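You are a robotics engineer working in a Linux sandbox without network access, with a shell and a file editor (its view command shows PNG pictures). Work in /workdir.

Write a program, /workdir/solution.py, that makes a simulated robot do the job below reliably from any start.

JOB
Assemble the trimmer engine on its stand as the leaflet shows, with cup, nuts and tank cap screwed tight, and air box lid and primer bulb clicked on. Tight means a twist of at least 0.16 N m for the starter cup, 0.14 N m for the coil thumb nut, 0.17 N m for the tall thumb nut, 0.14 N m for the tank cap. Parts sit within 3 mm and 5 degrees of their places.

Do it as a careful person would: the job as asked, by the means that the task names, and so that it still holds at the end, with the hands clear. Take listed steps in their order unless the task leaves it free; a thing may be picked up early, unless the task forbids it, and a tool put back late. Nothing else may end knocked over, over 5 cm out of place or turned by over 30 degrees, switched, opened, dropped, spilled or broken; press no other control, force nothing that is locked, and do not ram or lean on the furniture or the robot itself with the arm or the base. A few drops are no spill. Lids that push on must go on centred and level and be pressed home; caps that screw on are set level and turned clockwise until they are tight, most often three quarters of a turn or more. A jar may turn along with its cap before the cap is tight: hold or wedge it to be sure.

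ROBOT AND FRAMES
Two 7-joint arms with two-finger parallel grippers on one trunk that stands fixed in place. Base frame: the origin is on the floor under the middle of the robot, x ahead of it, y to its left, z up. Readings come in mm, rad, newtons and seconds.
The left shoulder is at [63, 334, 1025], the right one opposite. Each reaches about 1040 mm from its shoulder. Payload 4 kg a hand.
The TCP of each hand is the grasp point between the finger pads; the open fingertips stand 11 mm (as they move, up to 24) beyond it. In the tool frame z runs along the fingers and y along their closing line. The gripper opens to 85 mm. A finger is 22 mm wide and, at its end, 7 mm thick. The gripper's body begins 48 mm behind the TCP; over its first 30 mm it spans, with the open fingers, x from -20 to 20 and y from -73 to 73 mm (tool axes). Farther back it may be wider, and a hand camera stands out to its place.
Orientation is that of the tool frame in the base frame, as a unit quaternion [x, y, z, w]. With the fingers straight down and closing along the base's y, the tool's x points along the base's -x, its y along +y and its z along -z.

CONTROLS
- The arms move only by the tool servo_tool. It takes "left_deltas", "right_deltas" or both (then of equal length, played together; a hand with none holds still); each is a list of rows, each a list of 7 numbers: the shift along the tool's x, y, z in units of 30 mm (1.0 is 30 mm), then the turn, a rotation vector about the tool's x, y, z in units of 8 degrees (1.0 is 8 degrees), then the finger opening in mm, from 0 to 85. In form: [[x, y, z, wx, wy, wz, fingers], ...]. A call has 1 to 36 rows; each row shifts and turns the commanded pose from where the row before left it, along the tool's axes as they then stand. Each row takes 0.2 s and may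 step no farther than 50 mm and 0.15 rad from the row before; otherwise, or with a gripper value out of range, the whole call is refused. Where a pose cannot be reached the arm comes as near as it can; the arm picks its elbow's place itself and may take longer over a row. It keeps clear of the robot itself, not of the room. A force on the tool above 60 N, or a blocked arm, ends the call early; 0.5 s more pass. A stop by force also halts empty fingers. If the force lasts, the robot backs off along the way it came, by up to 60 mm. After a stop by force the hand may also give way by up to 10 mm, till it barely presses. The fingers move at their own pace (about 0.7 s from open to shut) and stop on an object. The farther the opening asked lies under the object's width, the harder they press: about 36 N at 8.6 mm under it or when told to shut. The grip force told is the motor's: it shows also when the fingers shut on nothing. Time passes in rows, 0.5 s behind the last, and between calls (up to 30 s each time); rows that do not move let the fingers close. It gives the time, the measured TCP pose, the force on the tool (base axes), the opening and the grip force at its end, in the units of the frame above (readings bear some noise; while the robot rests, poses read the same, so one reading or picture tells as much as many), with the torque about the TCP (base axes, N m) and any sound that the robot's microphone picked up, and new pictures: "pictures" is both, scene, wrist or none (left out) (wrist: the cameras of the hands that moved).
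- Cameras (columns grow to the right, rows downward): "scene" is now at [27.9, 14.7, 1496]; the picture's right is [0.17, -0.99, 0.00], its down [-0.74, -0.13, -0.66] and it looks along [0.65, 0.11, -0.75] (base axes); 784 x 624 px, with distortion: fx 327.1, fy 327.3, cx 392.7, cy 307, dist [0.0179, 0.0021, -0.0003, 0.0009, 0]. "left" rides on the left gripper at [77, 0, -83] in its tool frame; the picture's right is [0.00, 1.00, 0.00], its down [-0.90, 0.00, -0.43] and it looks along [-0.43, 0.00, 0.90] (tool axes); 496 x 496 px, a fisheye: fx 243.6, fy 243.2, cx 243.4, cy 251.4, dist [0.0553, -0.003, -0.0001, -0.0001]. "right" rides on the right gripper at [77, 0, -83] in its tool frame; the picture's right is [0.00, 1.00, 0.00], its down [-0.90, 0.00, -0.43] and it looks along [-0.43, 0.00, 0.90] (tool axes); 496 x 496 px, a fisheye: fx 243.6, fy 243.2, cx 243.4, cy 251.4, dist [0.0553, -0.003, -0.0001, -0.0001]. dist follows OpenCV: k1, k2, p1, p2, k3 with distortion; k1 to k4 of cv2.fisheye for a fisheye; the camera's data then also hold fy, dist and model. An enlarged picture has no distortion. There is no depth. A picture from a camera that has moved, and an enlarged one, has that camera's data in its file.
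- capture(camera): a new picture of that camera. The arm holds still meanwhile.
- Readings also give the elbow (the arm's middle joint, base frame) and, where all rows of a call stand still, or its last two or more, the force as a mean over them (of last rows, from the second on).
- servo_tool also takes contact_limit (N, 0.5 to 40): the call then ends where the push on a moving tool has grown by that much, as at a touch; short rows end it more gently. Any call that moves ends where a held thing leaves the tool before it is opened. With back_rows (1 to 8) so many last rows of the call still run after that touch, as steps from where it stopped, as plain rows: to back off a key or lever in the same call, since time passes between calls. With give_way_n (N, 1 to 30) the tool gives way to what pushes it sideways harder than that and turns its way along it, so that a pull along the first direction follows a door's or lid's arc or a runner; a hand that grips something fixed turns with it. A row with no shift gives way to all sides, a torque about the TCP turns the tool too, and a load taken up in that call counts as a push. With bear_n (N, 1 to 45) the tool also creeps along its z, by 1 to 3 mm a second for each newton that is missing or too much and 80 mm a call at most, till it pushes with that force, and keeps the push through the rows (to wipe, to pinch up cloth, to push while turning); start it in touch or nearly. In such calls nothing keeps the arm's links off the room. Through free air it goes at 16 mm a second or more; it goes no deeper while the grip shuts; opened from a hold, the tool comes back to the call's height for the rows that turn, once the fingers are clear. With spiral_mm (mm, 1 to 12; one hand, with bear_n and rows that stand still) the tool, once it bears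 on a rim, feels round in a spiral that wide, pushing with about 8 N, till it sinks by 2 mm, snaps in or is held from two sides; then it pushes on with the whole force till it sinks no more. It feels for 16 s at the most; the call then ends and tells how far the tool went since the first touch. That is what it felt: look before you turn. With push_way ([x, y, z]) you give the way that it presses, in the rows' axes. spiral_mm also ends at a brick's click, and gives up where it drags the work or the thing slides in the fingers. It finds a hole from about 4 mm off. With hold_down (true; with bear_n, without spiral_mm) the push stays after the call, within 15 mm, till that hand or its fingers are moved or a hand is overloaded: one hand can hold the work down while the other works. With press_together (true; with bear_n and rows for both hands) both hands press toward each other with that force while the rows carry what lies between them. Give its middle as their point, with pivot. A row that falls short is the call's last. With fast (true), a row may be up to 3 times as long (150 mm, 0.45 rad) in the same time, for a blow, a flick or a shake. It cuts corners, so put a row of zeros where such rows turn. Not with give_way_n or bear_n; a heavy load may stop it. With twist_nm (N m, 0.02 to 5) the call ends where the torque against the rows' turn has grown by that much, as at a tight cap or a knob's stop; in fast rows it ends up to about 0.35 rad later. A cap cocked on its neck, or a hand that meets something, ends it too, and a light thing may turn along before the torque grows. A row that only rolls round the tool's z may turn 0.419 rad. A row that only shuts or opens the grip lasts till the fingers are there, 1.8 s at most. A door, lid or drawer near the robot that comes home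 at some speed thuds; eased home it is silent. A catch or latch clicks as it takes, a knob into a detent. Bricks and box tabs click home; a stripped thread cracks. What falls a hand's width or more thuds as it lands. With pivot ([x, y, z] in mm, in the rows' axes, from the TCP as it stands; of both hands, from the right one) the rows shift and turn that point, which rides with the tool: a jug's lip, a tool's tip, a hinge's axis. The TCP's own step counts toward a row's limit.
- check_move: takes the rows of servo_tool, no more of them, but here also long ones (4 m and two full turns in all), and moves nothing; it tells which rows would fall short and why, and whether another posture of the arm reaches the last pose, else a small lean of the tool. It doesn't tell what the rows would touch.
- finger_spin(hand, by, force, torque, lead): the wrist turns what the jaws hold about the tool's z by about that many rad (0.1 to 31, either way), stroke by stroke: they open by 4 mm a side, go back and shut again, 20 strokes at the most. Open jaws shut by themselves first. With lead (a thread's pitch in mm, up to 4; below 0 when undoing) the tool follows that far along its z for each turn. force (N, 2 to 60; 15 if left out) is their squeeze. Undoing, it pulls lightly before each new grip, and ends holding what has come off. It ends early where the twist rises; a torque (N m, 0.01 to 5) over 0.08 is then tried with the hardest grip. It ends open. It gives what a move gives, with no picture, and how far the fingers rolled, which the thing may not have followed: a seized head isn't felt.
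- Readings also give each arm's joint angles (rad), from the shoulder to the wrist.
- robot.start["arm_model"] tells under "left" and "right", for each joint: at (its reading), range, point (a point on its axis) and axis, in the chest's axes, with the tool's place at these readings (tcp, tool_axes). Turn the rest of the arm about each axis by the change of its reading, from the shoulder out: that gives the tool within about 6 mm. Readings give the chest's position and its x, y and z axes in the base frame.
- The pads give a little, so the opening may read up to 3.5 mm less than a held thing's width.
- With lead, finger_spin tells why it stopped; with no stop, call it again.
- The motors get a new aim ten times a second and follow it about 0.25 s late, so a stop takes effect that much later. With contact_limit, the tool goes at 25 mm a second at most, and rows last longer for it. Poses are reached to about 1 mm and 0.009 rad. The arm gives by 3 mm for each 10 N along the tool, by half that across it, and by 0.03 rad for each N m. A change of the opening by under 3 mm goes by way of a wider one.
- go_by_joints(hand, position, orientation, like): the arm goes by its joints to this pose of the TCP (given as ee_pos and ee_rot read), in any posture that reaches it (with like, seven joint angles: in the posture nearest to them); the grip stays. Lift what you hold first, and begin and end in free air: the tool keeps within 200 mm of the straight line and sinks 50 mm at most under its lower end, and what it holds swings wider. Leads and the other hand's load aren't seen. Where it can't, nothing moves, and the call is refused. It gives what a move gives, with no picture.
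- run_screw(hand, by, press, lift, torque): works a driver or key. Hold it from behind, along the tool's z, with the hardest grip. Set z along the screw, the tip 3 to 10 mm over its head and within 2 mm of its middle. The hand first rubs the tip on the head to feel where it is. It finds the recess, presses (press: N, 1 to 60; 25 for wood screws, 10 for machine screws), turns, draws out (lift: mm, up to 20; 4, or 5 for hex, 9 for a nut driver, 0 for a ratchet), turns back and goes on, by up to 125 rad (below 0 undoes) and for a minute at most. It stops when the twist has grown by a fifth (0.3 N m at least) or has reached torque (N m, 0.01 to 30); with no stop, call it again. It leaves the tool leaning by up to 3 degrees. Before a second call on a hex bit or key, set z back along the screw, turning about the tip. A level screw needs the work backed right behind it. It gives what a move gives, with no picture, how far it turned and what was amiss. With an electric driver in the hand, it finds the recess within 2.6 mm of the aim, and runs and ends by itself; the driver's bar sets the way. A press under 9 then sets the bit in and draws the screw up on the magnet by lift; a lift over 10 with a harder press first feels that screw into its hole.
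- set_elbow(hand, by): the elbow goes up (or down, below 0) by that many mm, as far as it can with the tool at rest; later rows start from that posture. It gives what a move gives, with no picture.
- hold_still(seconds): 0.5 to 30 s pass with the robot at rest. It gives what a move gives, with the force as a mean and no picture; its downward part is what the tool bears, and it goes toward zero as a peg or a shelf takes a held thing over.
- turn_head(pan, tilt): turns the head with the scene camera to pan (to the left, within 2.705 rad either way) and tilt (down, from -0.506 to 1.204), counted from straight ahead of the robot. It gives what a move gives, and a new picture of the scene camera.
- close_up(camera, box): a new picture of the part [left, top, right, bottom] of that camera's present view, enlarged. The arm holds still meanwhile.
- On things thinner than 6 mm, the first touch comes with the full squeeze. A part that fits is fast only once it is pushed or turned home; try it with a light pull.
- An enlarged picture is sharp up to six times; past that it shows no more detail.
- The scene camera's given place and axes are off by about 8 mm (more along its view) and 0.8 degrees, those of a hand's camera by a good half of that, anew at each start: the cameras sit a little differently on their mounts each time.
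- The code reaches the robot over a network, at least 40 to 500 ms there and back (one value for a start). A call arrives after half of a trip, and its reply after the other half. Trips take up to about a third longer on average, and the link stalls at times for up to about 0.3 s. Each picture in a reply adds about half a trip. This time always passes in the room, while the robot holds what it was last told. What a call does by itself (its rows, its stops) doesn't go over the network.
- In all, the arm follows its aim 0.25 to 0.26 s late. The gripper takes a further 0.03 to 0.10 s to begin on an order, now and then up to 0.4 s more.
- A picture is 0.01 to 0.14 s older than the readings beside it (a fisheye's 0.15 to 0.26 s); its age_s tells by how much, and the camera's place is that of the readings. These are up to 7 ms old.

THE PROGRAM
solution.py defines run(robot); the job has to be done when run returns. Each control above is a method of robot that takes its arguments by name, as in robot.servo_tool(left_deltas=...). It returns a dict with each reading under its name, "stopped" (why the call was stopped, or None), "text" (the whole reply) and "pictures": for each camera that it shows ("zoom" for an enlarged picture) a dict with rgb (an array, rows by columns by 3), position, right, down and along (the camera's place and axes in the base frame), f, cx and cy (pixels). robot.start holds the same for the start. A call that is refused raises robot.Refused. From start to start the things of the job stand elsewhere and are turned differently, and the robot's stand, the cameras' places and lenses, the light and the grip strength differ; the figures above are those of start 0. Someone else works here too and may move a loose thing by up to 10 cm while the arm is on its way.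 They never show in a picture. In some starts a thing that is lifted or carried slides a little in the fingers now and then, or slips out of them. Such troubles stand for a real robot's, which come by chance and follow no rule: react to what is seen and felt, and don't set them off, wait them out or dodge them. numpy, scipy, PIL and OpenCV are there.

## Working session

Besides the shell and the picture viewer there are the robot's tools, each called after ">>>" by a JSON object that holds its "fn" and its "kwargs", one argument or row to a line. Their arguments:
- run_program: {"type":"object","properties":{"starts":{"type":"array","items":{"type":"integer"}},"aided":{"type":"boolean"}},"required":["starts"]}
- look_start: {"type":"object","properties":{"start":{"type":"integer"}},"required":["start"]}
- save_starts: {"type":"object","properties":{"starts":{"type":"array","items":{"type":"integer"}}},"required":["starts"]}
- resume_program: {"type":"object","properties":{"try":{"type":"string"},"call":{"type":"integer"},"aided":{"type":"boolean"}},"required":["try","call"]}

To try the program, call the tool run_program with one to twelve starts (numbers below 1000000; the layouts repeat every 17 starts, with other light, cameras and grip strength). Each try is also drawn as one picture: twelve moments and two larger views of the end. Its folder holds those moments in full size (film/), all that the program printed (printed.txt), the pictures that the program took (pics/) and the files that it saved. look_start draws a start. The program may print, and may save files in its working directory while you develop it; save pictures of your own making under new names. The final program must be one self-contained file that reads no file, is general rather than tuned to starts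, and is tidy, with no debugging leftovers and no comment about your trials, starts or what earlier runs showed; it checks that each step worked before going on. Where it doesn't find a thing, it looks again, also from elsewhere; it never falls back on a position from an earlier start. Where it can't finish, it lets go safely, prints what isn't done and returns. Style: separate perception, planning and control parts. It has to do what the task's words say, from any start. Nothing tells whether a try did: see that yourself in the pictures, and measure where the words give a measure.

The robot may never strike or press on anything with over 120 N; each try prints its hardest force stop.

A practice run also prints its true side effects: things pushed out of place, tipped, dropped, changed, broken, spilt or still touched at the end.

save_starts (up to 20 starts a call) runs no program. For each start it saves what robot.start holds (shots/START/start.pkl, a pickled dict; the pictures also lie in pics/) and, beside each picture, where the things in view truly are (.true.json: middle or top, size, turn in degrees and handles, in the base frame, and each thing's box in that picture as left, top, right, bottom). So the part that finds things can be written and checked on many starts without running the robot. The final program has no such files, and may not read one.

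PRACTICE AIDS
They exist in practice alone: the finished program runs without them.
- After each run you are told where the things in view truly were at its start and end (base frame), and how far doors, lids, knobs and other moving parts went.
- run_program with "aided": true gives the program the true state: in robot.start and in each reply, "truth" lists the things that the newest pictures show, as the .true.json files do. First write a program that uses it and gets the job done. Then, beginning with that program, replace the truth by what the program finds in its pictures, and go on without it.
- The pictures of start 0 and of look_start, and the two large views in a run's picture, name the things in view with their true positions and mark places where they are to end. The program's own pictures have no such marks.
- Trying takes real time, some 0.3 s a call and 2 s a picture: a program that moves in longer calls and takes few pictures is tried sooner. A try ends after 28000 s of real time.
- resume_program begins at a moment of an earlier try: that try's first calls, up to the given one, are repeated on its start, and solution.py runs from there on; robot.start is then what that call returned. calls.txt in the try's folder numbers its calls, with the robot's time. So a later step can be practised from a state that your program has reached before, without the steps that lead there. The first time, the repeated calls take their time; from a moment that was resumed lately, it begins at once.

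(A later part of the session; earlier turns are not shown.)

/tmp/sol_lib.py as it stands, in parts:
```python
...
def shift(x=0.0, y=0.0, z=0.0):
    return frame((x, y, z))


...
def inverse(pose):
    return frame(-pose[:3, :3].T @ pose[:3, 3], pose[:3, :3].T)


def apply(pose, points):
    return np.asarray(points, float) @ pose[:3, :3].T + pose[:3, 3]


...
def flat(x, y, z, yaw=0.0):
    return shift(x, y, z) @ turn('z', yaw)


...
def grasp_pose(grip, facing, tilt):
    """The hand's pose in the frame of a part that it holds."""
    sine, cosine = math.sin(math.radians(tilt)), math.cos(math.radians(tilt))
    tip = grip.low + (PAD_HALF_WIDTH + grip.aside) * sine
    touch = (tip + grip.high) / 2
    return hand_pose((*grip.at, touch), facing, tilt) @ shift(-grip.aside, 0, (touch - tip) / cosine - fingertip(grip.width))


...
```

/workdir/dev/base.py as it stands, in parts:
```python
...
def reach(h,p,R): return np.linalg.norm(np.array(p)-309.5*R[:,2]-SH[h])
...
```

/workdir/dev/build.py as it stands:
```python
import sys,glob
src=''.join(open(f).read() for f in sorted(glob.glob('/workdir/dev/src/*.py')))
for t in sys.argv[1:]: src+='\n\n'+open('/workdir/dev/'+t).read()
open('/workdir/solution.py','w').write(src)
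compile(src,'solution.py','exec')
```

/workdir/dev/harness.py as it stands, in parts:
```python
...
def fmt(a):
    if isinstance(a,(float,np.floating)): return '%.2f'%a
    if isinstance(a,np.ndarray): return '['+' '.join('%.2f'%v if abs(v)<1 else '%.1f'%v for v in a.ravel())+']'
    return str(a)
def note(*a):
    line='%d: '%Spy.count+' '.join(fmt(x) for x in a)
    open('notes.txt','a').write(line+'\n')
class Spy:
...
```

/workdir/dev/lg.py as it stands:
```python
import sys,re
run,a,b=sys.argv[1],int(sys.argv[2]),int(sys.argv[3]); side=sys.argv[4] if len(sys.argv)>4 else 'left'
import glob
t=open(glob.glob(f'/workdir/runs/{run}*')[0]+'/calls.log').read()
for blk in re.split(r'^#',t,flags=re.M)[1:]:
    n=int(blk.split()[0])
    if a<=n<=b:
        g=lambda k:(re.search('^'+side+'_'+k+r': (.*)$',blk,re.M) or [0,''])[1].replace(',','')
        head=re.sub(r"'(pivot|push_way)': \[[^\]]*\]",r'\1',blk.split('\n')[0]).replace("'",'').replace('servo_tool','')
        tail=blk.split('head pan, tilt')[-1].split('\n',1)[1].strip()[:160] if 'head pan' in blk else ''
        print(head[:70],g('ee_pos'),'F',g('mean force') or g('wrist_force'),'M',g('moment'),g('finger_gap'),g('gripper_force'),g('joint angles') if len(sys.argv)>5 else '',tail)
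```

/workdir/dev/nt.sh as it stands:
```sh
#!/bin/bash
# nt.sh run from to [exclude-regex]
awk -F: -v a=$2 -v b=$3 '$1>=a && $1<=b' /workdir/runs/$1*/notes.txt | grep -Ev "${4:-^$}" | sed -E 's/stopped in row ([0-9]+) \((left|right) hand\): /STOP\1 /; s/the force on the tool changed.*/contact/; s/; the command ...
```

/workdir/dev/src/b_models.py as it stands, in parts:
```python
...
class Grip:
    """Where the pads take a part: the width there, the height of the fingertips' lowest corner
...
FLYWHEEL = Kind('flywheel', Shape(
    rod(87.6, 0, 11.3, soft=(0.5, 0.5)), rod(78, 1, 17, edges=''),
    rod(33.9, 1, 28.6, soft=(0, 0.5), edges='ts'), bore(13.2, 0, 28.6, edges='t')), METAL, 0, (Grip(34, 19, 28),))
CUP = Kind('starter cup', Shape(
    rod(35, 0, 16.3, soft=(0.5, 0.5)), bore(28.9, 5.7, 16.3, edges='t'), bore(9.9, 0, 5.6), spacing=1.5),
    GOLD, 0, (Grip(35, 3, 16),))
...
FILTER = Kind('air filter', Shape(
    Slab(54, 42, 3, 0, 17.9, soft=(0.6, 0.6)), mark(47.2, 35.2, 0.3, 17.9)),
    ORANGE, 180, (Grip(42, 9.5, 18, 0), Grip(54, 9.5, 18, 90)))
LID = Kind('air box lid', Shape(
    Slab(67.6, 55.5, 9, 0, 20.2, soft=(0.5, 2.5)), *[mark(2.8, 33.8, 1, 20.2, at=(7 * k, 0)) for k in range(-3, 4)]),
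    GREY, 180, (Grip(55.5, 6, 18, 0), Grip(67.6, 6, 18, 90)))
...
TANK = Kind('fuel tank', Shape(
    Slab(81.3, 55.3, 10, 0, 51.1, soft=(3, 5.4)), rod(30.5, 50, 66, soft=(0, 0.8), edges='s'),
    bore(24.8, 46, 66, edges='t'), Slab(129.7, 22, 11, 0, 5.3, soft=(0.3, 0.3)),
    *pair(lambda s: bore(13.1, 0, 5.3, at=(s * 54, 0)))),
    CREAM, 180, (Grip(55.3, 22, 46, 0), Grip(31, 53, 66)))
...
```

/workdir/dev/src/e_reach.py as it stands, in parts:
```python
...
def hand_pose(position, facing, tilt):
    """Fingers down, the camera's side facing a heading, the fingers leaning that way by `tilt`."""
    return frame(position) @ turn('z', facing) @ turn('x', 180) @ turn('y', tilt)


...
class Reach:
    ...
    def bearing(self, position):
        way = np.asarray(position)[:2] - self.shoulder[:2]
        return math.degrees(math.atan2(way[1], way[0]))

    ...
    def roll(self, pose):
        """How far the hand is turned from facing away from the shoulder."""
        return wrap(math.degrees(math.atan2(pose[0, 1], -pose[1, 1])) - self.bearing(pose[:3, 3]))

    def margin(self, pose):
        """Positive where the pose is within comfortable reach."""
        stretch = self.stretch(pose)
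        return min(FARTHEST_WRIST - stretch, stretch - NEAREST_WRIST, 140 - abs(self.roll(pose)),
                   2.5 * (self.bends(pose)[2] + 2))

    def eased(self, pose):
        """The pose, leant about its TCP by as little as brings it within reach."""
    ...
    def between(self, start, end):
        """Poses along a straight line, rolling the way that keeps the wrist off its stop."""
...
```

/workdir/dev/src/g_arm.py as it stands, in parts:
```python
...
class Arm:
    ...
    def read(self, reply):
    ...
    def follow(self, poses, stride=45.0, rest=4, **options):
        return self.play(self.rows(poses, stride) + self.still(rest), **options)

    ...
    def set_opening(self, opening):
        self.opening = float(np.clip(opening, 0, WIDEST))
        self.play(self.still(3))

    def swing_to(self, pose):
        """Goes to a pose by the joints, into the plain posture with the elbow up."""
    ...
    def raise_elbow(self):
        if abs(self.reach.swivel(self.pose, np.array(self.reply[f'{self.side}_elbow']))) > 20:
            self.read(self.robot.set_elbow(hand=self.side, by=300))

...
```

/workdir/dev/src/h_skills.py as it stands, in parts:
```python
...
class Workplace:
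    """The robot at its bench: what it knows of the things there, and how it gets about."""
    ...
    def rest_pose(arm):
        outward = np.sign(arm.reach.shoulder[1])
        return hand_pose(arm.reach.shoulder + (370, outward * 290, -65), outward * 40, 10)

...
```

View /workdir/runs/022_start17/film.png

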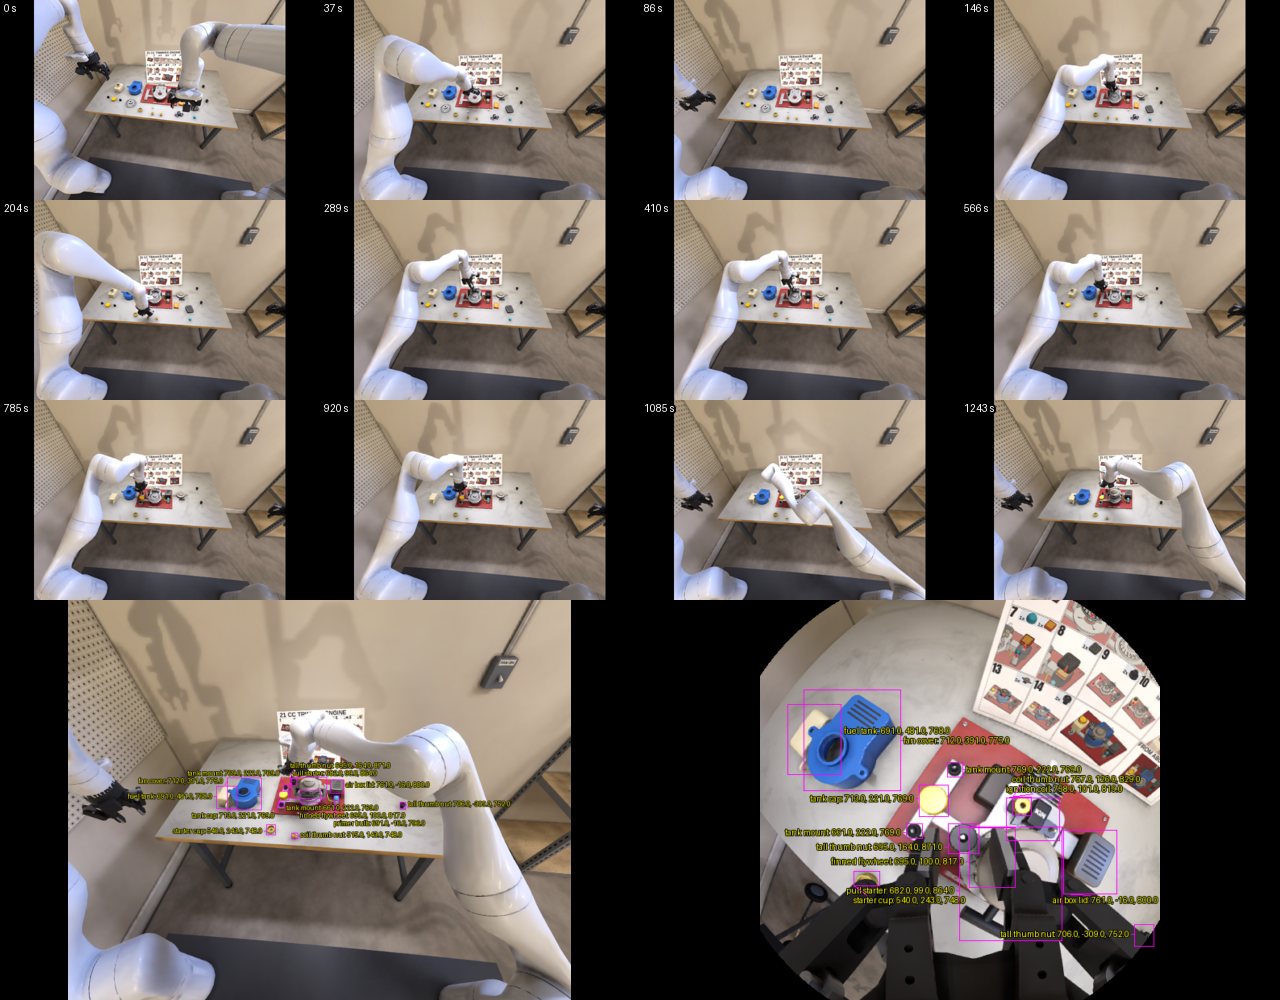

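```bash
cd /workdir/dev; cat > x3.py <<'EOF'
def run(robot):
    Spy.robot=robot
    place=Workplace(Spy())
    for arm in place.arms.values(): arm.swing_to(place.rest_pose(arm))
    place.stand=flat(695,100,740)
    def find(truth,name,near=None):
        c=[t for t in truth if t['name']==name]
        return min(c,key=lambda t:np.linalg.norm(np.array(t['centre'])-near)) if c and near is not None else c[0] if c else None
    truth=place.head.robot.turn_head(pan=0.1,tilt=0.85)['truth']
    plan=[('fuel tank',TANK,Grip(55.3,8,46,0)),('air box lid',LID,Grip(55.5,1.5,18,0)),('starter cup',CUP,Grip(35,1.5,16)),('pleated filter',FILTER,Grip(42,1.5,18,0)),('finned flywheel',FLYWHEEL,Grip(34,19,28))]
    for name,kind,grip in plan:
        t=find(truth,name)
        for rep in range(5):
            if t is None or t['tilt']>5: note(name,'not usable',t); break
            pose=flat(*t['centre'][:2],740,t['yaw']+90)
            arm=place.arms['left' if pose[1,3]>60 else 'right']
            tilt=next((k for k in range(4,45,4) if arm.reach.margin(hand_pose(pose[:3,3]+(0,0,110),arm.reach.bearing(pose[:3,3]),k))>10),40)
            gs=[pose@grasp_pose(grip,f,tilt) for f in ((0,180) if kind.period else range(0,360,10))]
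            g=min(gs,key=lambda g:abs(arm.reach.roll(g)))
            if arm.reach.margin(shift(z=80)@g)<-8: note(name,'far'); break
            arm.opening=grip.width+14
            if rep==0:
                arm.follow([arm.reach.eased(p) for p in arm.reach.between(arm.pose,shift(z=130)@g)],rest=1); arm.raise_elbow()
            arm.follow([shift(z=45)@g],30,rest=1); arm.follow([g],12,rest=1); arm.set_opening(0)
            def rel():
                r=arm.robot.capture(camera=arm.side); q=find(r['truth'],name,arm.position)
                return q,(apply(inverse(arm.pose),q['centre']) if q else np.zeros(3))
            q,r0=rel(); out=[]; here=arm.pose
            for leg,poses in enumerate(([shift(z=25)@here],[shift(z=80)@here],[shift(-60,0,80)@here,shift(z=80)@here],[shift(z=6)@here])):
                st=arm.follow(poses,20,rest=2); q,r=rel(); out.append(fmt(r-r0)+' %s'%(q and q['tilt']))
                if st: out.append(st[:18]+' '+st[-75:-45]); break
            note(name,rep,arm.reply['time_s'],arm.gap,*out)
            if not st: arm.follow([here],5,rest=1)
            arm.set_opening(grip.width+14); arm.follow([shift(z=50)@here],25,rest=1)
            t=rel()[0]
        arm.follow([shift(z=90)@arm.pose],30,rest=0)
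        arm.follow([arm.reach.eased(p) for p in arm.reach.between(arm.pose,place.rest_pose(arm))],rest=0)
EOF
python3 build.py harness.py x3.py
```

```text
(no output)
```

>>> {"fn": "run_program", "kwargs": {
  "starts": [0,17,1,2,3,4],
  "aided": true
}}

```text
start 0: the program ran to its end; ended at 618 s after 413 calls; force stops 0; side effects: none; picture: runs/023_start0/film.png
truly, at the start (base frame, mm): finned flywheel middle [601.0, 340.0, 754.0], turned -71.0 degrees; coil spacer middle [579.0, 146.0, 745.0], turned -87.0 degrees; coil spacer middle [609.0, -23.0, 745.0], turned -116.0 degrees; ignition coil middle [540.0, -74.0, 749.0], turned -75.0 degrees; fan cover middle [770.0, 343.0, 771.0], turned -95.0 degrees; pull starter middle [782.0, -135.0, 756.0], turned -82.0 degrees; pleated filter middle [660.0, -91.0, 749.0], turned -95.0 degrees; tank mount middle [623.0, 445.0, 749.0], turned -109.0 degrees; tank mount middle [641.0, 565.0, 749.0], turned -112.0 degrees; fuel tank middle [753.0, 500.0, 773.0], turned -98.0 degrees; starter cup middle [540.0, 243.0, 748.0], turned -104.0 degrees; coil thumb nut middle [516.0, 136.0, 751.0], turned -110.0 degrees; coil thumb nut middle [517.0, 67.0, 751.0], turned -129.0 degrees; tall thumb nut middle [706.0, -309.0, 752.0], turned -94.0 degrees; tall thumb nut middle [891.0, -301.0, 752.0], turned -60.0 degrees; air box lid middle [629.0, -199.0, 750.0], turned -75.0 degrees
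truly, at the end (base frame, mm): finned flywheel middle [600.0, 342.0, 754.0], turned -73.0 degrees; coil spacer middle [579.0, 146.0, 745.0], turned -87.0 degrees; coil spacer middle [609.0, -23.0, 745.0], turned -116.0 degrees; ignition coil middle [540.0, -74.0, 749.0], turned -75.0 degrees; fan cover middle [770.0, 343.0, 771.0], turned -95.0 degrees; pull starter middle [782.0, -135.0, 756.0], turned -82.0 degrees; pleated filter middle [605.0, -121.0, 749.0], turned -92.0 degrees; tank mount middle [623.0, 445.0, 749.0], turned -109.0 degrees; tank mount middle [641.0, 565.0, 749.0], turned -112.0 degrees; fuel tank middle [753.0, 500.0, 773.0], turned -98.0 degrees; starter cup middle [541.0, 245.0, 748.0], turned -104.0 degrees; coil thumb nut middle [516.0, 136.0, 751.0], turned -110.0 degrees; coil thumb nut middle [517.0, 67.0, 751.0], turned -129.0 degrees; tall thumb nut middle [706.0, -309.0, 752.0], turned -94.0 degrees; tall thumb nut middle [891.0, -301.0, 752.0], turned -60.0 degrees; air box lid middle [629.0, -199.0, 750.0], turned -75.0 degrees

start 17: the program ran to its end; ended at 467 s after 411 calls; force stops 0; side effects: none; picture: runs/023_start17/film.png
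truly, at the start (base frame, mm): finned flywheel middle [601.0, 340.0, 754.0], turned -71.0 degrees; coil spacer middle [579.0, 146.0, 745.0], turned -87.0 degrees; coil spacer middle [609.0, -23.0, 745.0], turned -116.0 degrees; ignition coil middle [540.0, -74.0, 749.0], turned -75.0 degrees; fan cover middle [770.0, 343.0, 771.0], turned -95.0 degrees; pull starter middle [782.0, -135.0, 756.0], turned -82.0 degrees; pleated filter middle [660.0, -91.0, 749.0], turned -95.0 degrees; tank mount middle [623.0, 445.0, 749.0], turned -109.0 degrees; tank mount middle [641.0, 565.0, 749.0], turned -112.0 degrees; fuel tank middle [753.0, 500.0, 773.0], turned -98.0 degrees; starter cup middle [540.0, 243.0, 748.0], turned -104.0 degrees; coil thumb nut middle [516.0, 136.0, 751.0], turned -110.0 degrees; coil thumb nut middle [517.0, 67.0, 751.0], turned -129.0 degrees; tall thumb nut middle [706.0, -309.0, 752.0], turned -94.0 degrees; tall thumb nut middle [891.0, -301.0, 752.0], turned -60.0 degrees; air box lid middle [629.0, -199.0, 750.0], turned -75.0 degrees
truly, at the end (base frame, mm): finned flywheel middle [605.0, 335.0, 754.0], turned -76.0 degrees; coil spacer middle [579.0, 146.0, 745.0], turned -87.0 degrees; coil spacer middle [609.0, -23.0, 745.0], turned -116.0 degrees; ignition coil middle [540.0, -74.0, 749.0], turned -75.0 degrees; fan cover middle [770.0, 343.0, 771.0], turned -95.0 degrees; pull starter middle [782.0, -135.0, 756.0], turned -82.0 degrees; pleated filter middle [662.0, -91.0, 749.0], turned -95.0 degrees; tank mount middle [623.0, 445.0, 749.0], turned -109.0 degrees; tank mount middle [641.0, 565.0, 749.0], turned -112.0 degrees; fuel tank middle [753.0, 503.0, 773.0], turned -98.0 degrees; starter cup middle [537.0, 240.0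, 748.0], turned -91.0 degrees; coil thumb nut middle [516.0, 136.0, 751.0], turned -110.0 degrees; coil thumb nut middle [517.0, 67.0, 751.0], turned -129.0 degrees; tall thumb nut middle [706.0, -309.0, 752.0], turned -94.0 degrees; tall thumb nut middle [891.0, -301.0, 752.0], turned -60.0 degrees; air box lid middle [628.0, -193.0, 750.0], turned -75.0 degrees

start 1: the program ran to its end; ended at 478 s after 418 calls; force stops 0; side effects: none; picture: runs/023_start1/film.png
truly, at the start (base frame, mm): finned flywheel middle [568.0, 331.0, 754.0], turned -118.0 degrees; coil spacer middle [616.0, 202.0, 745.0], turned -87.0 degrees; coil spacer middle [569.0, 114.0, 745.0], turned -106.0 degrees; ignition coil middle [534.0, -108.0, 749.0], turned -81.0 degrees; fan cover middle [772.0, 367.0, 771.0], turned -85.0 degrees; pull starter middle [779.0, -144.0, 756.0], turned -86.0 degrees; pleated filter middle [647.0, -102.0, 749.0], turned -125.0 degrees; tank mount middle [511.0, 449.0, 749.0], turned -104.0 degrees; tank mount middle [652.0, 446.0, 749.0], turned -99.0 degrees; fuel tank middle [756.0, 524.0, 773.0], turned -87.0 degrees; starter cup middle [563.0, 206.0, 748.0], turned -89.0 degrees; coil thumb nut middle [609.0, 95.0, 751.0], turned -122.0 degrees; coil thumb nut middle [588.0, -12.0, 751.0], turned -63.0 degrees; tall thumb nut middle [869.0, -182.0, 752.0], turned -79.0 degrees; tall thumb nut middle [722.0, -306.0, 752.0], turned -59.0 degrees; air box lid middle [632.0, -251.0, 750.0], turned -76.0 degrees
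truly, at the end (base frame, mm): finned flywheel middle [638.0, 340.0, 754.0], turned -120.0 degrees; coil spacer middle [616.0, 202.0, 745.0], turned -87.0 degrees; coil spacer middle [569.0, 114.0, 745.0], turned -106.0 degrees; ignition coil middle [534.0, -108.0, 749.0], turned -81.0 degrees; fan cover middle [772.0, 367.0, 771.0], turned -85.0 degrees; pull starter middle [779.0, -144.0, 756.0], turned -86.0 degrees; pleated filter middle [649.0, -104.0, 749.0], turned -124.0 degrees; tank mount middle [511.0, 449.0, 749.0], turned -104.0 degrees; tank mount middle [652.0, 446.0, 749.0], turned -99.0 degrees; fuel tank middle [757.0, 525.0, 773.0], turned -87.0 degrees; starter cup middle [564.0, 205.0, 748.0], turned -89.0 degrees; coil thumb nut middle [609.0, 95.0, 751.0], turned -122.0 degrees; coil thumb nut middle [588.0, -12.0, 751.0], turned -63.0 degrees; tall thumb nut middle [869.0, -182.0, 752.0], turned -79.0 degrees; tall thumb nut middle [722.0, -306.0, 752.0], turned -59.0 degrees; air box lid middle [631.0, -248.0, 750.0], turned -76.0 degrees

start 2: the program ran to its end; ended at 569 s after 418 calls; force stops 0; side effects: none; picture: runs/023_start2/film.png
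truly, at the start (base frame, mm): finned flywheel middle [572.0, 323.0, 754.0], turned -86.0 degrees; coil spacer middle [614.0, 167.0, 745.0], turned -77.0 degrees; coil spacer middle [559.0, 156.0, 745.0], turned -55.0 degrees; ignition coil middle [543.0, -85.0, 749.0], turned -97.0 degrees; fan cover middle [728.0, 344.0, 771.0], turned -71.0 degrees; pull starter middle [841.0, -159.0, 756.0], turned -88.0 degrees; pleated filter middle [727.0, -145.0, 749.0], turned -117.0 degrees; tank mount middle [615.0, 471.0, 749.0], turned -127.0 degrees; tank mount middle [545.0, 511.0, 749.0], turned -95.0 degrees; fuel tank middle [867.0, 515.0, 773.0], turned -72.0 degrees; starter cup middle [536.0, 221.0, 748.0], turned -88.0 degrees; coil thumb nut middle [581.0, 40.0, 751.0], turned -84.0 degrees; coil thumb nut middle [602.0, -93.0, 751.0], turned -75.0 degrees; tall thumb nut middle [750.0, -331.0, 752.0], turned -57.0 degrees; tall thumb nut middle [694.0, -343.0, 752.0], turned -80.0 degrees; air box lid middle [662.0, -252.0, 750.0], turned -113.0 degrees
truly, at the end (base frame, mm): finned flywheel middle [573.0, 319.0, 754.0], turned -88.0 degrees; coil spacer middle [614.0, 167.0, 745.0], turned -77.0 degrees; coil spacer middle [559.0, 156.0, 745.0], turned -55.0 degrees; ignition coil middle [543.0, -85.0, 749.0], turned -97.0 degrees; fan cover middle [728.0, 344.0, 771.0], turned -71.0 degrees; pull starter middle [841.0, -159.0, 756.0], turned -88.0 degrees; pleated filter middle [726.0, -144.0, 749.0], turned -117.0 degrees; tank mount middle [615.0, 471.0, 749.0], turned -127.0 degrees; tank mount middle [545.0, 511.0, 749.0], turned -95.0 degrees; fuel tank middle [868.0, 518.0, 773.0], turned -72.0 degrees; starter cup middle [538.0, 219.0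, 748.0], turned -87.0 degrees; coil thumb nut middle [581.0, 40.0, 751.0], turned -84.0 degrees; coil thumb nut middle [602.0, -93.0, 751.0], turned -75.0 degrees; tall thumb nut middle [750.0, -331.0, 752.0], turned -57.0 degrees; tall thumb nut middle [694.0, -343.0, 752.0], turned -80.0 degrees; air box lid middle [576.0, -251.0, 750.0], turned -98.0 degrees

start 3: the program ran to its end; ended at 504 s after 418 calls; force stops 0; side effects: none; picture: runs/023_start3/film.png
truly, at the start (base frame, mm): finned flywheel middle [590.0, 325.0, 754.0], turned -73.0 degrees; coil spacer middle [593.0, 41.0, 745.0], turned -92.0 degrees; coil spacer middle [532.0, 83.0, 745.0], turned -123.0 degrees; ignition coil middle [591.0, -81.0, 749.0], turned -66.0 degrees; fan cover middle [765.0, 373.0, 771.0], turned -100.0 degrees; pull starter middle [782.0, -146.0, 756.0], turned -92.0 degrees; pleated filter middle [671.0, -130.0, 749.0], turned -92.0 degrees; tank mount middle [608.0, 466.0, 749.0], turned -77.0 degrees; tank mount middle [540.0, 470.0, 749.0], turned -81.0 degrees; fuel tank middle [817.0, 549.0, 773.0], turned -91.0 degrees; starter cup middle [581.0, 222.0, 748.0], turned -78.0 degrees; coil thumb nut middle [601.0, 87.0, 751.0], turned -116.0 degrees; coil thumb nut middle [534.0, 30.0, 751.0], turned -60.0 degrees; tall thumb nut middle [747.0, -259.0, 752.0], turned -58.0 degrees; tall thumb nut middle [735.0, -345.0, 752.0], turned -117.0 degrees; air box lid middle [644.0, -229.0, 750.0], turned -89.0 degrees
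truly, at the end (base frame, mm): finned flywheel middle [591.0, 322.0, 754.0], turned -74.0 degrees; coil spacer middle [593.0, 41.0, 745.0], turned -92.0 degrees; coil spacer middle [532.0, 83.0, 745.0], turned -123.0 degrees; ignition coil middle [591.0, -81.0, 749.0], turned -66.0 degrees; fan cover middle [765.0, 373.0, 771.0], turned -100.0 degrees; pull starter middle [782.0, -146.0, 756.0], turned -92.0 degrees; pleated filter middle [672.0, -125.0, 749.0], turned -92.0 degrees; tank mount middle [608.0, 466.0, 749.0], turned -77.0 degrees; tank mount middle [540.0, 470.0, 749.0], turned -81.0 degrees; fuel tank middle [816.0, 547.0, 773.0], turned -91.0 degrees; starter cup middle [583.0, 222.0, 748.0], turned -82.0 degrees; coil thumb nut middle [601.0, 87.0, 751.0], turned -116.0 degrees; coil thumb nut middle [534.0, 30.0, 751.0], turned -60.0 degrees; tall thumb nut middle [747.0, -259.0, 752.0], turned -58.0 degrees; tall thumb nut middle [735.0, -345.0, 752.0], turned -117.0 degrees; air box lid middle [643.0, -226.0, 750.0], turned -90.0 degrees

start 4: the program ran to its end; ended at 549 s after 406 calls; force stops 0; side effects: none; picture: runs/023_start4/film.png
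truly, at the start (base frame, mm): finned flywheel middle [586.0, 338.0, 754.0], turned -85.0 degrees; coil spacer middle [617.0, 71.0, 745.0], turned -74.0 degrees; coil spacer middle [569.0, 130.0, 745.0], turned -73.0 degrees; ignition coil middle [589.0, -105.0, 749.0], turned -94.0 degrees; fan cover middle [755.0, 346.0, 771.0], turned -66.0 degrees; pull starter middle [857.0, -134.0, 756.0], turned -73.0 degrees; pleated filter middle [664.0, -113.0, 749.0], turned -78.0 degrees; tank mount middle [617.0, 425.0, 749.0], turned -98.0 degrees; tank mount middle [534.0, 536.0, 749.0], turned -78.0 degrees; fuel tank middle [829.0, 519.0, 773.0], turned -114.0 degrees; starter cup middle [578.0, 210.0, 748.0], turned -97.0 degrees; coil thumb nut middle [619.0, 143.0, 751.0], turned -112.0 degrees; coil thumb nut middle [559.0, 22.0, 751.0], turned -104.0 degrees; tall thumb nut middle [670.0, -258.0, 752.0], turned -112.0 degrees; tall thumb nut middle [782.0, -270.0, 752.0], turned -110.0 degrees; air box lid middle [650.0, -192.0, 750.0], turned -102.0 degrees
truly, at the end (base frame, mm): finned flywheel middle [588.0, 340.0, 754.0], turned -85.0 degrees; coil spacer middle [617.0, 71.0, 745.0], turned -74.0 degrees; coil spacer middle [569.0, 130.0, 745.0], turned -73.0 degrees; ignition coil middle [589.0, -105.0, 749.0], turned -94.0 degrees; fan cover middle [755.0, 346.0, 771.0], turned -66.0 degrees; pull starter middle [857.0, -134.0, 756.0], turned -73.0 degrees; pleated filter middle [664.0, -115.0, 749.0], turned -78.0 degrees; tank mount middle [617.0, 425.0, 749.0], turned -98.0 degrees; tank mount middle [534.0, 536.0, 749.0], turned -78.0 degrees; fuel tank middle [803.0, 524.0, 773.0], turned -117.0 degrees; starter cup middle [575.0, 209.0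, 748.0], turned -89.0 degrees; coil thumb nut middle [619.0, 143.0, 751.0], turned -112.0 degrees; coil thumb nut middle [559.0, 22.0, 751.0], turned -104.0 degrees; tall thumb nut middle [670.0, -258.0, 752.0], turned -112.0 degrees; tall thumb nut middle [782.0, -270.0, 752.0], turned -110.0 degrees; air box lid middle [652.0, -189.0, 750.0], turned -103.0 degrees
```

```bash
cd /workdir/runs; python3 - <<'EOF'
import re,glob,numpy as np
for d in sorted(glob.glob('023_*')):
    n=0
    for l in open(d+'/notes.txt'):
        v=[np.array([float(x) for x in m.split()]) for m in re.findall(r'\[([-0-9. ]+)\]',l)]
        n+=1
        if not v or 'stopped' in l or max(np.abs(x).max() for x in v)>1.8: print(d,re.sub(r'\.\d+','',l.strip())[:170])
    print(d,n,'lifts')
EOF
```

```text
023_start0 48: fuel tank 2 82 56 [-0 -0 0] 0 [0 -1 -0] 0 [-0 -0 4] 1 [-0 -0 4] 1
023_start0 265: pleated filter 0 403 0 [-0 -0 24] 0 [-6 0 80] 0 [-6 -0 78] 0 [1 0 4] 0
023_start0 344: finned flywheel 0 519 0 [-1 1 26] 0 [-1 0 26] 0 stopped in row 1 ( ): the held thing left the too
023_start0 25 lifts
023_start1 348: finned flywheel 0 401 0 [-2 -0 25] 0 [-5 -0 79] 0 [-5 -0 79] 0 [-1 1 6] 0
023_start1 25 lifts
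023_start17 224: starter cup 3 257 0 [-4 0 25] 0 stopped in row 4 ( ): the held thing left the too
023_start17 405: finned flywheel 4 457 0 [-0 -0 0] 0 [-0 -0 0] 0 [-0 -0 0] 0 [-0 0 11] 0
023_start17 25 lifts
023_start2 99: air box lid 0 147 0 [-2 -0 24] 0 [-6 0 78] 0 [-7 0 80] 0 [1 -1 5] 0
023_start2 25 lifts
023_start3 25 lifts
023_start4 63: fuel tank 3 96 0 [-0 0 0] 0 [-0 1 1] 0 [-52 4 65] 0 stopped in row 8 ( ): the held thing left the too
023_start4 192: starter cup 1 268 0 [-4 1 24] 0 [-5 0 24] 0 stopped in row 1 ( ): the held thing left the too
023_start4 385: finned flywheel 3 519 0 [-1 -0 25] 0 [-1 -0 26] 0 stopped in row 1 ( ): the held thing left the too
023_start4 25 lifts
```

```bash
cd /workdir/dev; grep -n "heard" ../runs/022*/calls.log | sort | uniq -c | head; W=150 ./nt.sh 022 115 162 ; python3 lg.py 022 156 160;  ./nt.sh 022 460 484 | cut -c1-130
```

```text
      1 3643:heard: snap
115: lowered at [-0.15 0.05 3.7 -0.15 -0.13 -0.03] F [0.50 0.50 -0.90] M [0.06 -0.03 0.03] 18.40 STOP6 contact
116: stroke 0 at [0.14 -0.18 3.3 -0.21 -0.34 -90.1] F [-0.90 0.00 2.5] M [-0.01 0.08 -0.01] 18.40 
118: stroke 1 at [0.66 0.61 2.2 0.25 -0.24 -90.0] F [-1.7 2.3 2.8] M [0.06 0.05 0.03] 18.40 
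120: stroke 2 at [1.3 1.6 1.6 -0.02 -0.15 -90.0] F [-1.1 2.2 2.7] M [-0.01 0.06 0.00] 18.40 
122: stroke 3 at [1.5 1.9 0.81 0.25 -0.42 -90.0] F [2.7 1.5 1.3] M [0.03 0.01 0.03] 18.40 
124: stroke 4 at [1.6 1.9 1.8 -0.11 -0.60 -90.0] F [2.9 0.70 1.7] M [-0.03 0.00 0.05] 18.40 
126: stroke 5 at [1.5 2.1 1.3 -0.20 -0.33 -90.0] F [3.5 0.80 2.4] M [-0.01 0.04 0.00] 18.40 
128: stroke 6 at [1.6 2.6 1.1 0.06 -0.39 -89.8] F [3.4 1.7 3.1] M [-0.06 0.05 0.00] 18.40 
130: stroke 7 at [1.8 2.5 -0.38 0.06 -0.39 -89.8] F [3.5 2.8 2.3] M [0.02 0.10 0.06] 18.40 
132: stroke 8 at [2.3 3.4 0.70 0.43 -0.42 -90.0] F [2.3 2.8 2.3] M [0.02 -0.07 0.03] 18.40 
134: stroke 9 at [2.5 3.8 -0.10 0.42 -0.40 -89.7] F [2.1 3.6 2.9] M [0.06 -0.08 0.02] 18.40 
136: stroke 10 at [2.5 3.7 -1.3 0.07 -0.60 -90.0] F [1.0 5.4 3.2] M [-0.03 0.09 -0.02] 18.40 
138: stroke 11 at [2.8 4.0 -0.59 0.25 -0.40 -89.9] F [1.5 4.5 2.6] M [0.10 -0.04 0.04] 18.40 
140: stroke 12 at [2.8 3.9 -0.98 0.16 -0.69 -90.0] F [3.1 4.3 4.1] M [0.05 0.00 0.01] 18.40 
142: stroke 13 at [3.0 4.1 -1.2 0.24 -0.57 -89.7] F [1.6 4.6 1.3] M [0.02 -0.05 0.09] 18.40 
144: stroke 14 at [2.8 4.4 -1.3 0.33 -0.31 -89.8] F [0.30 3.8 1.7] M [-0.02 -0.08 0.07] 18.40 
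146: stroke 15 at [3.0 4.4 -0.90 0.51 -0.47 -89.6] F [2.1 4.4 2.6] M [0.09 -0.04 0.06] 18.40 
148: stroke 16 at [2.9 4.2 -1.3 0.24 -0.40 -89.8] F [0.60 4.7 2.9] M [0.02 -0.05 0.04] 18.30 
150: stroke 17 at [3.0 4.3 -0.70 0.51 -0.49 -89.7] F [2.9 5.2 3.7] M [0.06 0.01 0.05] 18.30 
152: stroke 18 at [3.2 5.0 -1.2 0.15 -0.48 -89.7] F [4.0 5.1 1.5] M [0.06 -0.06 0.02] 18.30 
154: stroke 19 at [3.4 5.0 -1.7 0.24 -0.73 -89.6] F [5.8 4.9 2.9] M [0.09 -0.03 0.12] 18.40 
156: stroke 20 at [4.3 6.5 -1.3 0.42 -0.76 -89.8] F [2.3 6.7 2.4] M [0.13 -0.06 0.07] 18.40 
158: stroke 21 at [4.1 6.3 -1.6 0.59 -0.73 -89.6] F [1.3 -0.10 0.70] M [-0.03 0.00 0.03] 18.40 STOP13 the torque grew by the amount asked
161: t [(139.0, 818.0)] at [-1.9 1.2 1.8 -0.86 -0.63 -3.1] F [6.6 -9.4 0.29] M [-0.14 -0.07 -0.06] 18.40 
162: t [] at [-1.7 1.3 1.8 -0.68 -0.55 -6.1] F [3.5 -8.1 -0.07] M [-0.10 -0.09 -0.05] 18.40 
156  {left_deltas: 13 rows, pivot, bear_n: 3, push_way, twist_nm: 0.1} [751.0 135.7 854.4] F [2.3 6.7 2.4] M [0.13 -0.06 0.07] 18.4 23.0  
157  {left_deltas: 18 rows, pivot} [746.8 120.3 854.7] F [1.79 -2.45 1.38] M [-0.05 -0.03 -0.04] 19.3 22.6  
158  {left_deltas: 13 rows, pivot, bear_n: 3, push_way, twist_nm: 0.1} [751.1 135.3 854.1] F [1.3 -0.1 0.7] M [-0.03 0.0 0.03] 18.4 23.1  stopped in row 13 (left hand): the torque grew by the amount asked; the commanded pose is now the measured one
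159  {left_deltas: 18 rows, pivot} [751.1 122.8 857.4] F [5.25 -7.6 -0.7] M [-0.17 -0.06 -0.05] 18.4 22.9  
160  {left_deltas: 4 rows, pivot} [750.9 123.2 857.4] F [6.6 -9.39 0.29] M [-0.14 -0.07 -0.06] 18.4 22.8  
460: stroke 24 at [1.1 -1.0 -0.91 -0.20 -0.13 -14.8] F [-0.20 1.5 -0.10] M [0.01 -0.01 -0.10] 23.30 STOP3 the torque grew by the a
463: t [(22.0, 859.0)] at [0.63 -0.97 0.38 -0.52 -0.07 -2.3] F [-0.21 0.62 0.04] M [0.00 0.01 0.15] 23.90 
464: t [] at [0.80 -0.74 0.50 -0.47 -0.18 -5.4] F [0.19 0.13 0.26] M [-0.01 0.01 0.12] 23.50 
465: t [] at [0.55 -0.54 0.29 -0.27 -0.11 -8.5] F [-0.43 0.31 0.54] M [0.04 0.01 0.01] 23.50 
467: t [(22.0, 859.0)] at [0.58 -0.68 0.20 -0.36 -0.18 -11.5] F [-0.52 -0.15 -0.26] M [0.00 -0.02 0.04] 23.00 
468: t [] at [0.62 -0.87 0.19 -0.29 -0.10 -14.4] F [0.19 0.62 0.33] M [0.02 0.02 0.10] 23.00 
469: t [] at [0.59 -0.97 0.23 -0.32 -0.30 -17.3] F [0.54 -0.11 0.15] M [0.01 -0.02 0.24] 23.00 
471: t [(20.0, 859.0)] at [0.71 -0.87 0.16 -0.48 -0.40 -20.0] F [0.34 0.03 0.04] M [0.07 -0.02 0.22] 23.60 
472: t [] at [1.2 -1.2 0.17 -0.56 -0.42 -23.2] F [0.07 -1.4 0.02] M [-0.05 -0.06 0.22] 23.60 
473: t [] at [1.4 -1.5 0.29 -0.36 -0.05 -26.2] F [1.3 -0.39 -0.01] M [0.01 -0.02 0.20] 23.90 
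475: t [(20.0, 859.0)] at [1.1 -1.3 0.32 -0.53 -0.18 -29.2] F [2.6 0.26 -0.10] M [0.02 -0.05 0.11] 23.90 
476: t [] at [0.91 -1.2 0.36 -0.25 0.05 -32.2] F [0.60 -2.3 0.13] M [0.00 0.03 0.12] 23.90 
477: t [] at [1.5 -1.6 0.25 -0.30 -0.38 -35.4] F [2.4 -0.62 -0.20] M [0.03 -0.02 0.09] 23.90 
479: t [(20.0, 859.0)] at [1.2 -1.8 0.48 -0.41 -0.49 -38.5] F [1.4 -1.1 0.02] M [-0.01 -0.02 0.05] 23.60 
480: t [] at [1.1 -1.7 0.40 0.01 -0.24 -41.8] F [0.43 -2.1 0.29] M [0.06 0.06 -0.01] 23.60 
481: t [] at [1.3 -1.6 0.25 -0.13 -0.42 -44.4] F [0.66 -1.2 0.04] M [0.02 -0.03 0.00] 23.30 
483: t [(20.0, 859.0)] at [1.1 -1.6 0.26 -0.11 -0.49 -47.2] F [0.39 -1.7 -0.27] M [0.02 0.03 0.21] 23.30 
```

```bash
cd /workdir/dev; grep -h "gripper_force" ../runs/023_start{0,17,1,2,3,4}/calls.log -H | awk -F'[/:]' '{k=$3" "$5; v=$6+0; if(v>m[k])m[k]=v} END{for(k in m)print k,m[k]}' | sort; python3 - <<'EOF'
import re,glob,collections
for d in sorted(glob.glob('/workdir/runs/023_*')):
    t=open(d+'/calls.log').read()
    print(d[-10:],collections.Counter(re.findall(r'heard: .*',t)))
EOF
python3 lg.py 023_start0 341 344 | cut -c1-200;  python3 lg.py 023_start4 60 63 | cut -c1-200; sed -n 3640,3644p ../runs/022*/calls.log
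```

```text
023_start0 left_gripper_force 36.5
023_start0 right_gripper_force 36.6
023_start1 left_gripper_force 38.4
023_start1 right_gripper_force 38
023_start17 left_gripper_force 23.7
023_start17 right_gripper_force 23.5
023_start2 left_gripper_force 26.4
023_start2 right_gripper_force 26.4
023_start3 left_gripper_force 23.7
023_start3 right_gripper_force 23.4
023_start4 left_gripper_force 29.3
023_start4 right_gripper_force 29.2
023_start0 Counter()
023_start1 Counter()
23_start17 Counter()
023_start2 Counter()
023_start3 Counter()
023_start4 Counter()
341  {left_deltas: 4 rows} [597.9 340.3 807.9] F [-0.08 0.15 0.34] M [-0.01 -0.02 -0.01] 0.1 28.7  
342 capture {camera: left}  F  M     
343  {left_deltas: 5 rows} [598.0 340.2 807.8] F [-0.3 0.2 -0.1] M [0.03 0.01 -0.03] 0.1 28.1  stopped in row 1 (left hand): the held thing left the tool; the commanded pose is now the measured one
344 capture {camera: left}  F  M     
60  {left_deltas: 5 rows} [829.7 518.0 850.2] F [0.26 -0.03 -0.23] M [-0.01 -0.01 -0.01] 56.0 28.4  
61 capture {camera: left}  F  M     
62  {left_deltas: 8 rows} [829.9 517.7 849.9] F [0.17 0.05 0.4] M [-0.03 0.02 -0.01] 0.1 23.1  stopped in row 8 (left hand): the held thing left the tool; the commanded pose is now the measured one
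63 capture {camera: left}  F  M     
chest position: [-0.3, 0.1, 1024.8]
chest axes: [[1.0, 0.0, 0.0005], [0.0, 1.0, 0.0001], [-0.0005, -0.0001, 1.0]]
head pan, tilt: [0.061, 0.817]
heard: snap
#199 servo_tool {'right_deltas': '6 rows', 'bear_n': 22, 'push_way': [-0.15193478943086672, -0.0019149008469138765, 0.9883886649063439]}
```

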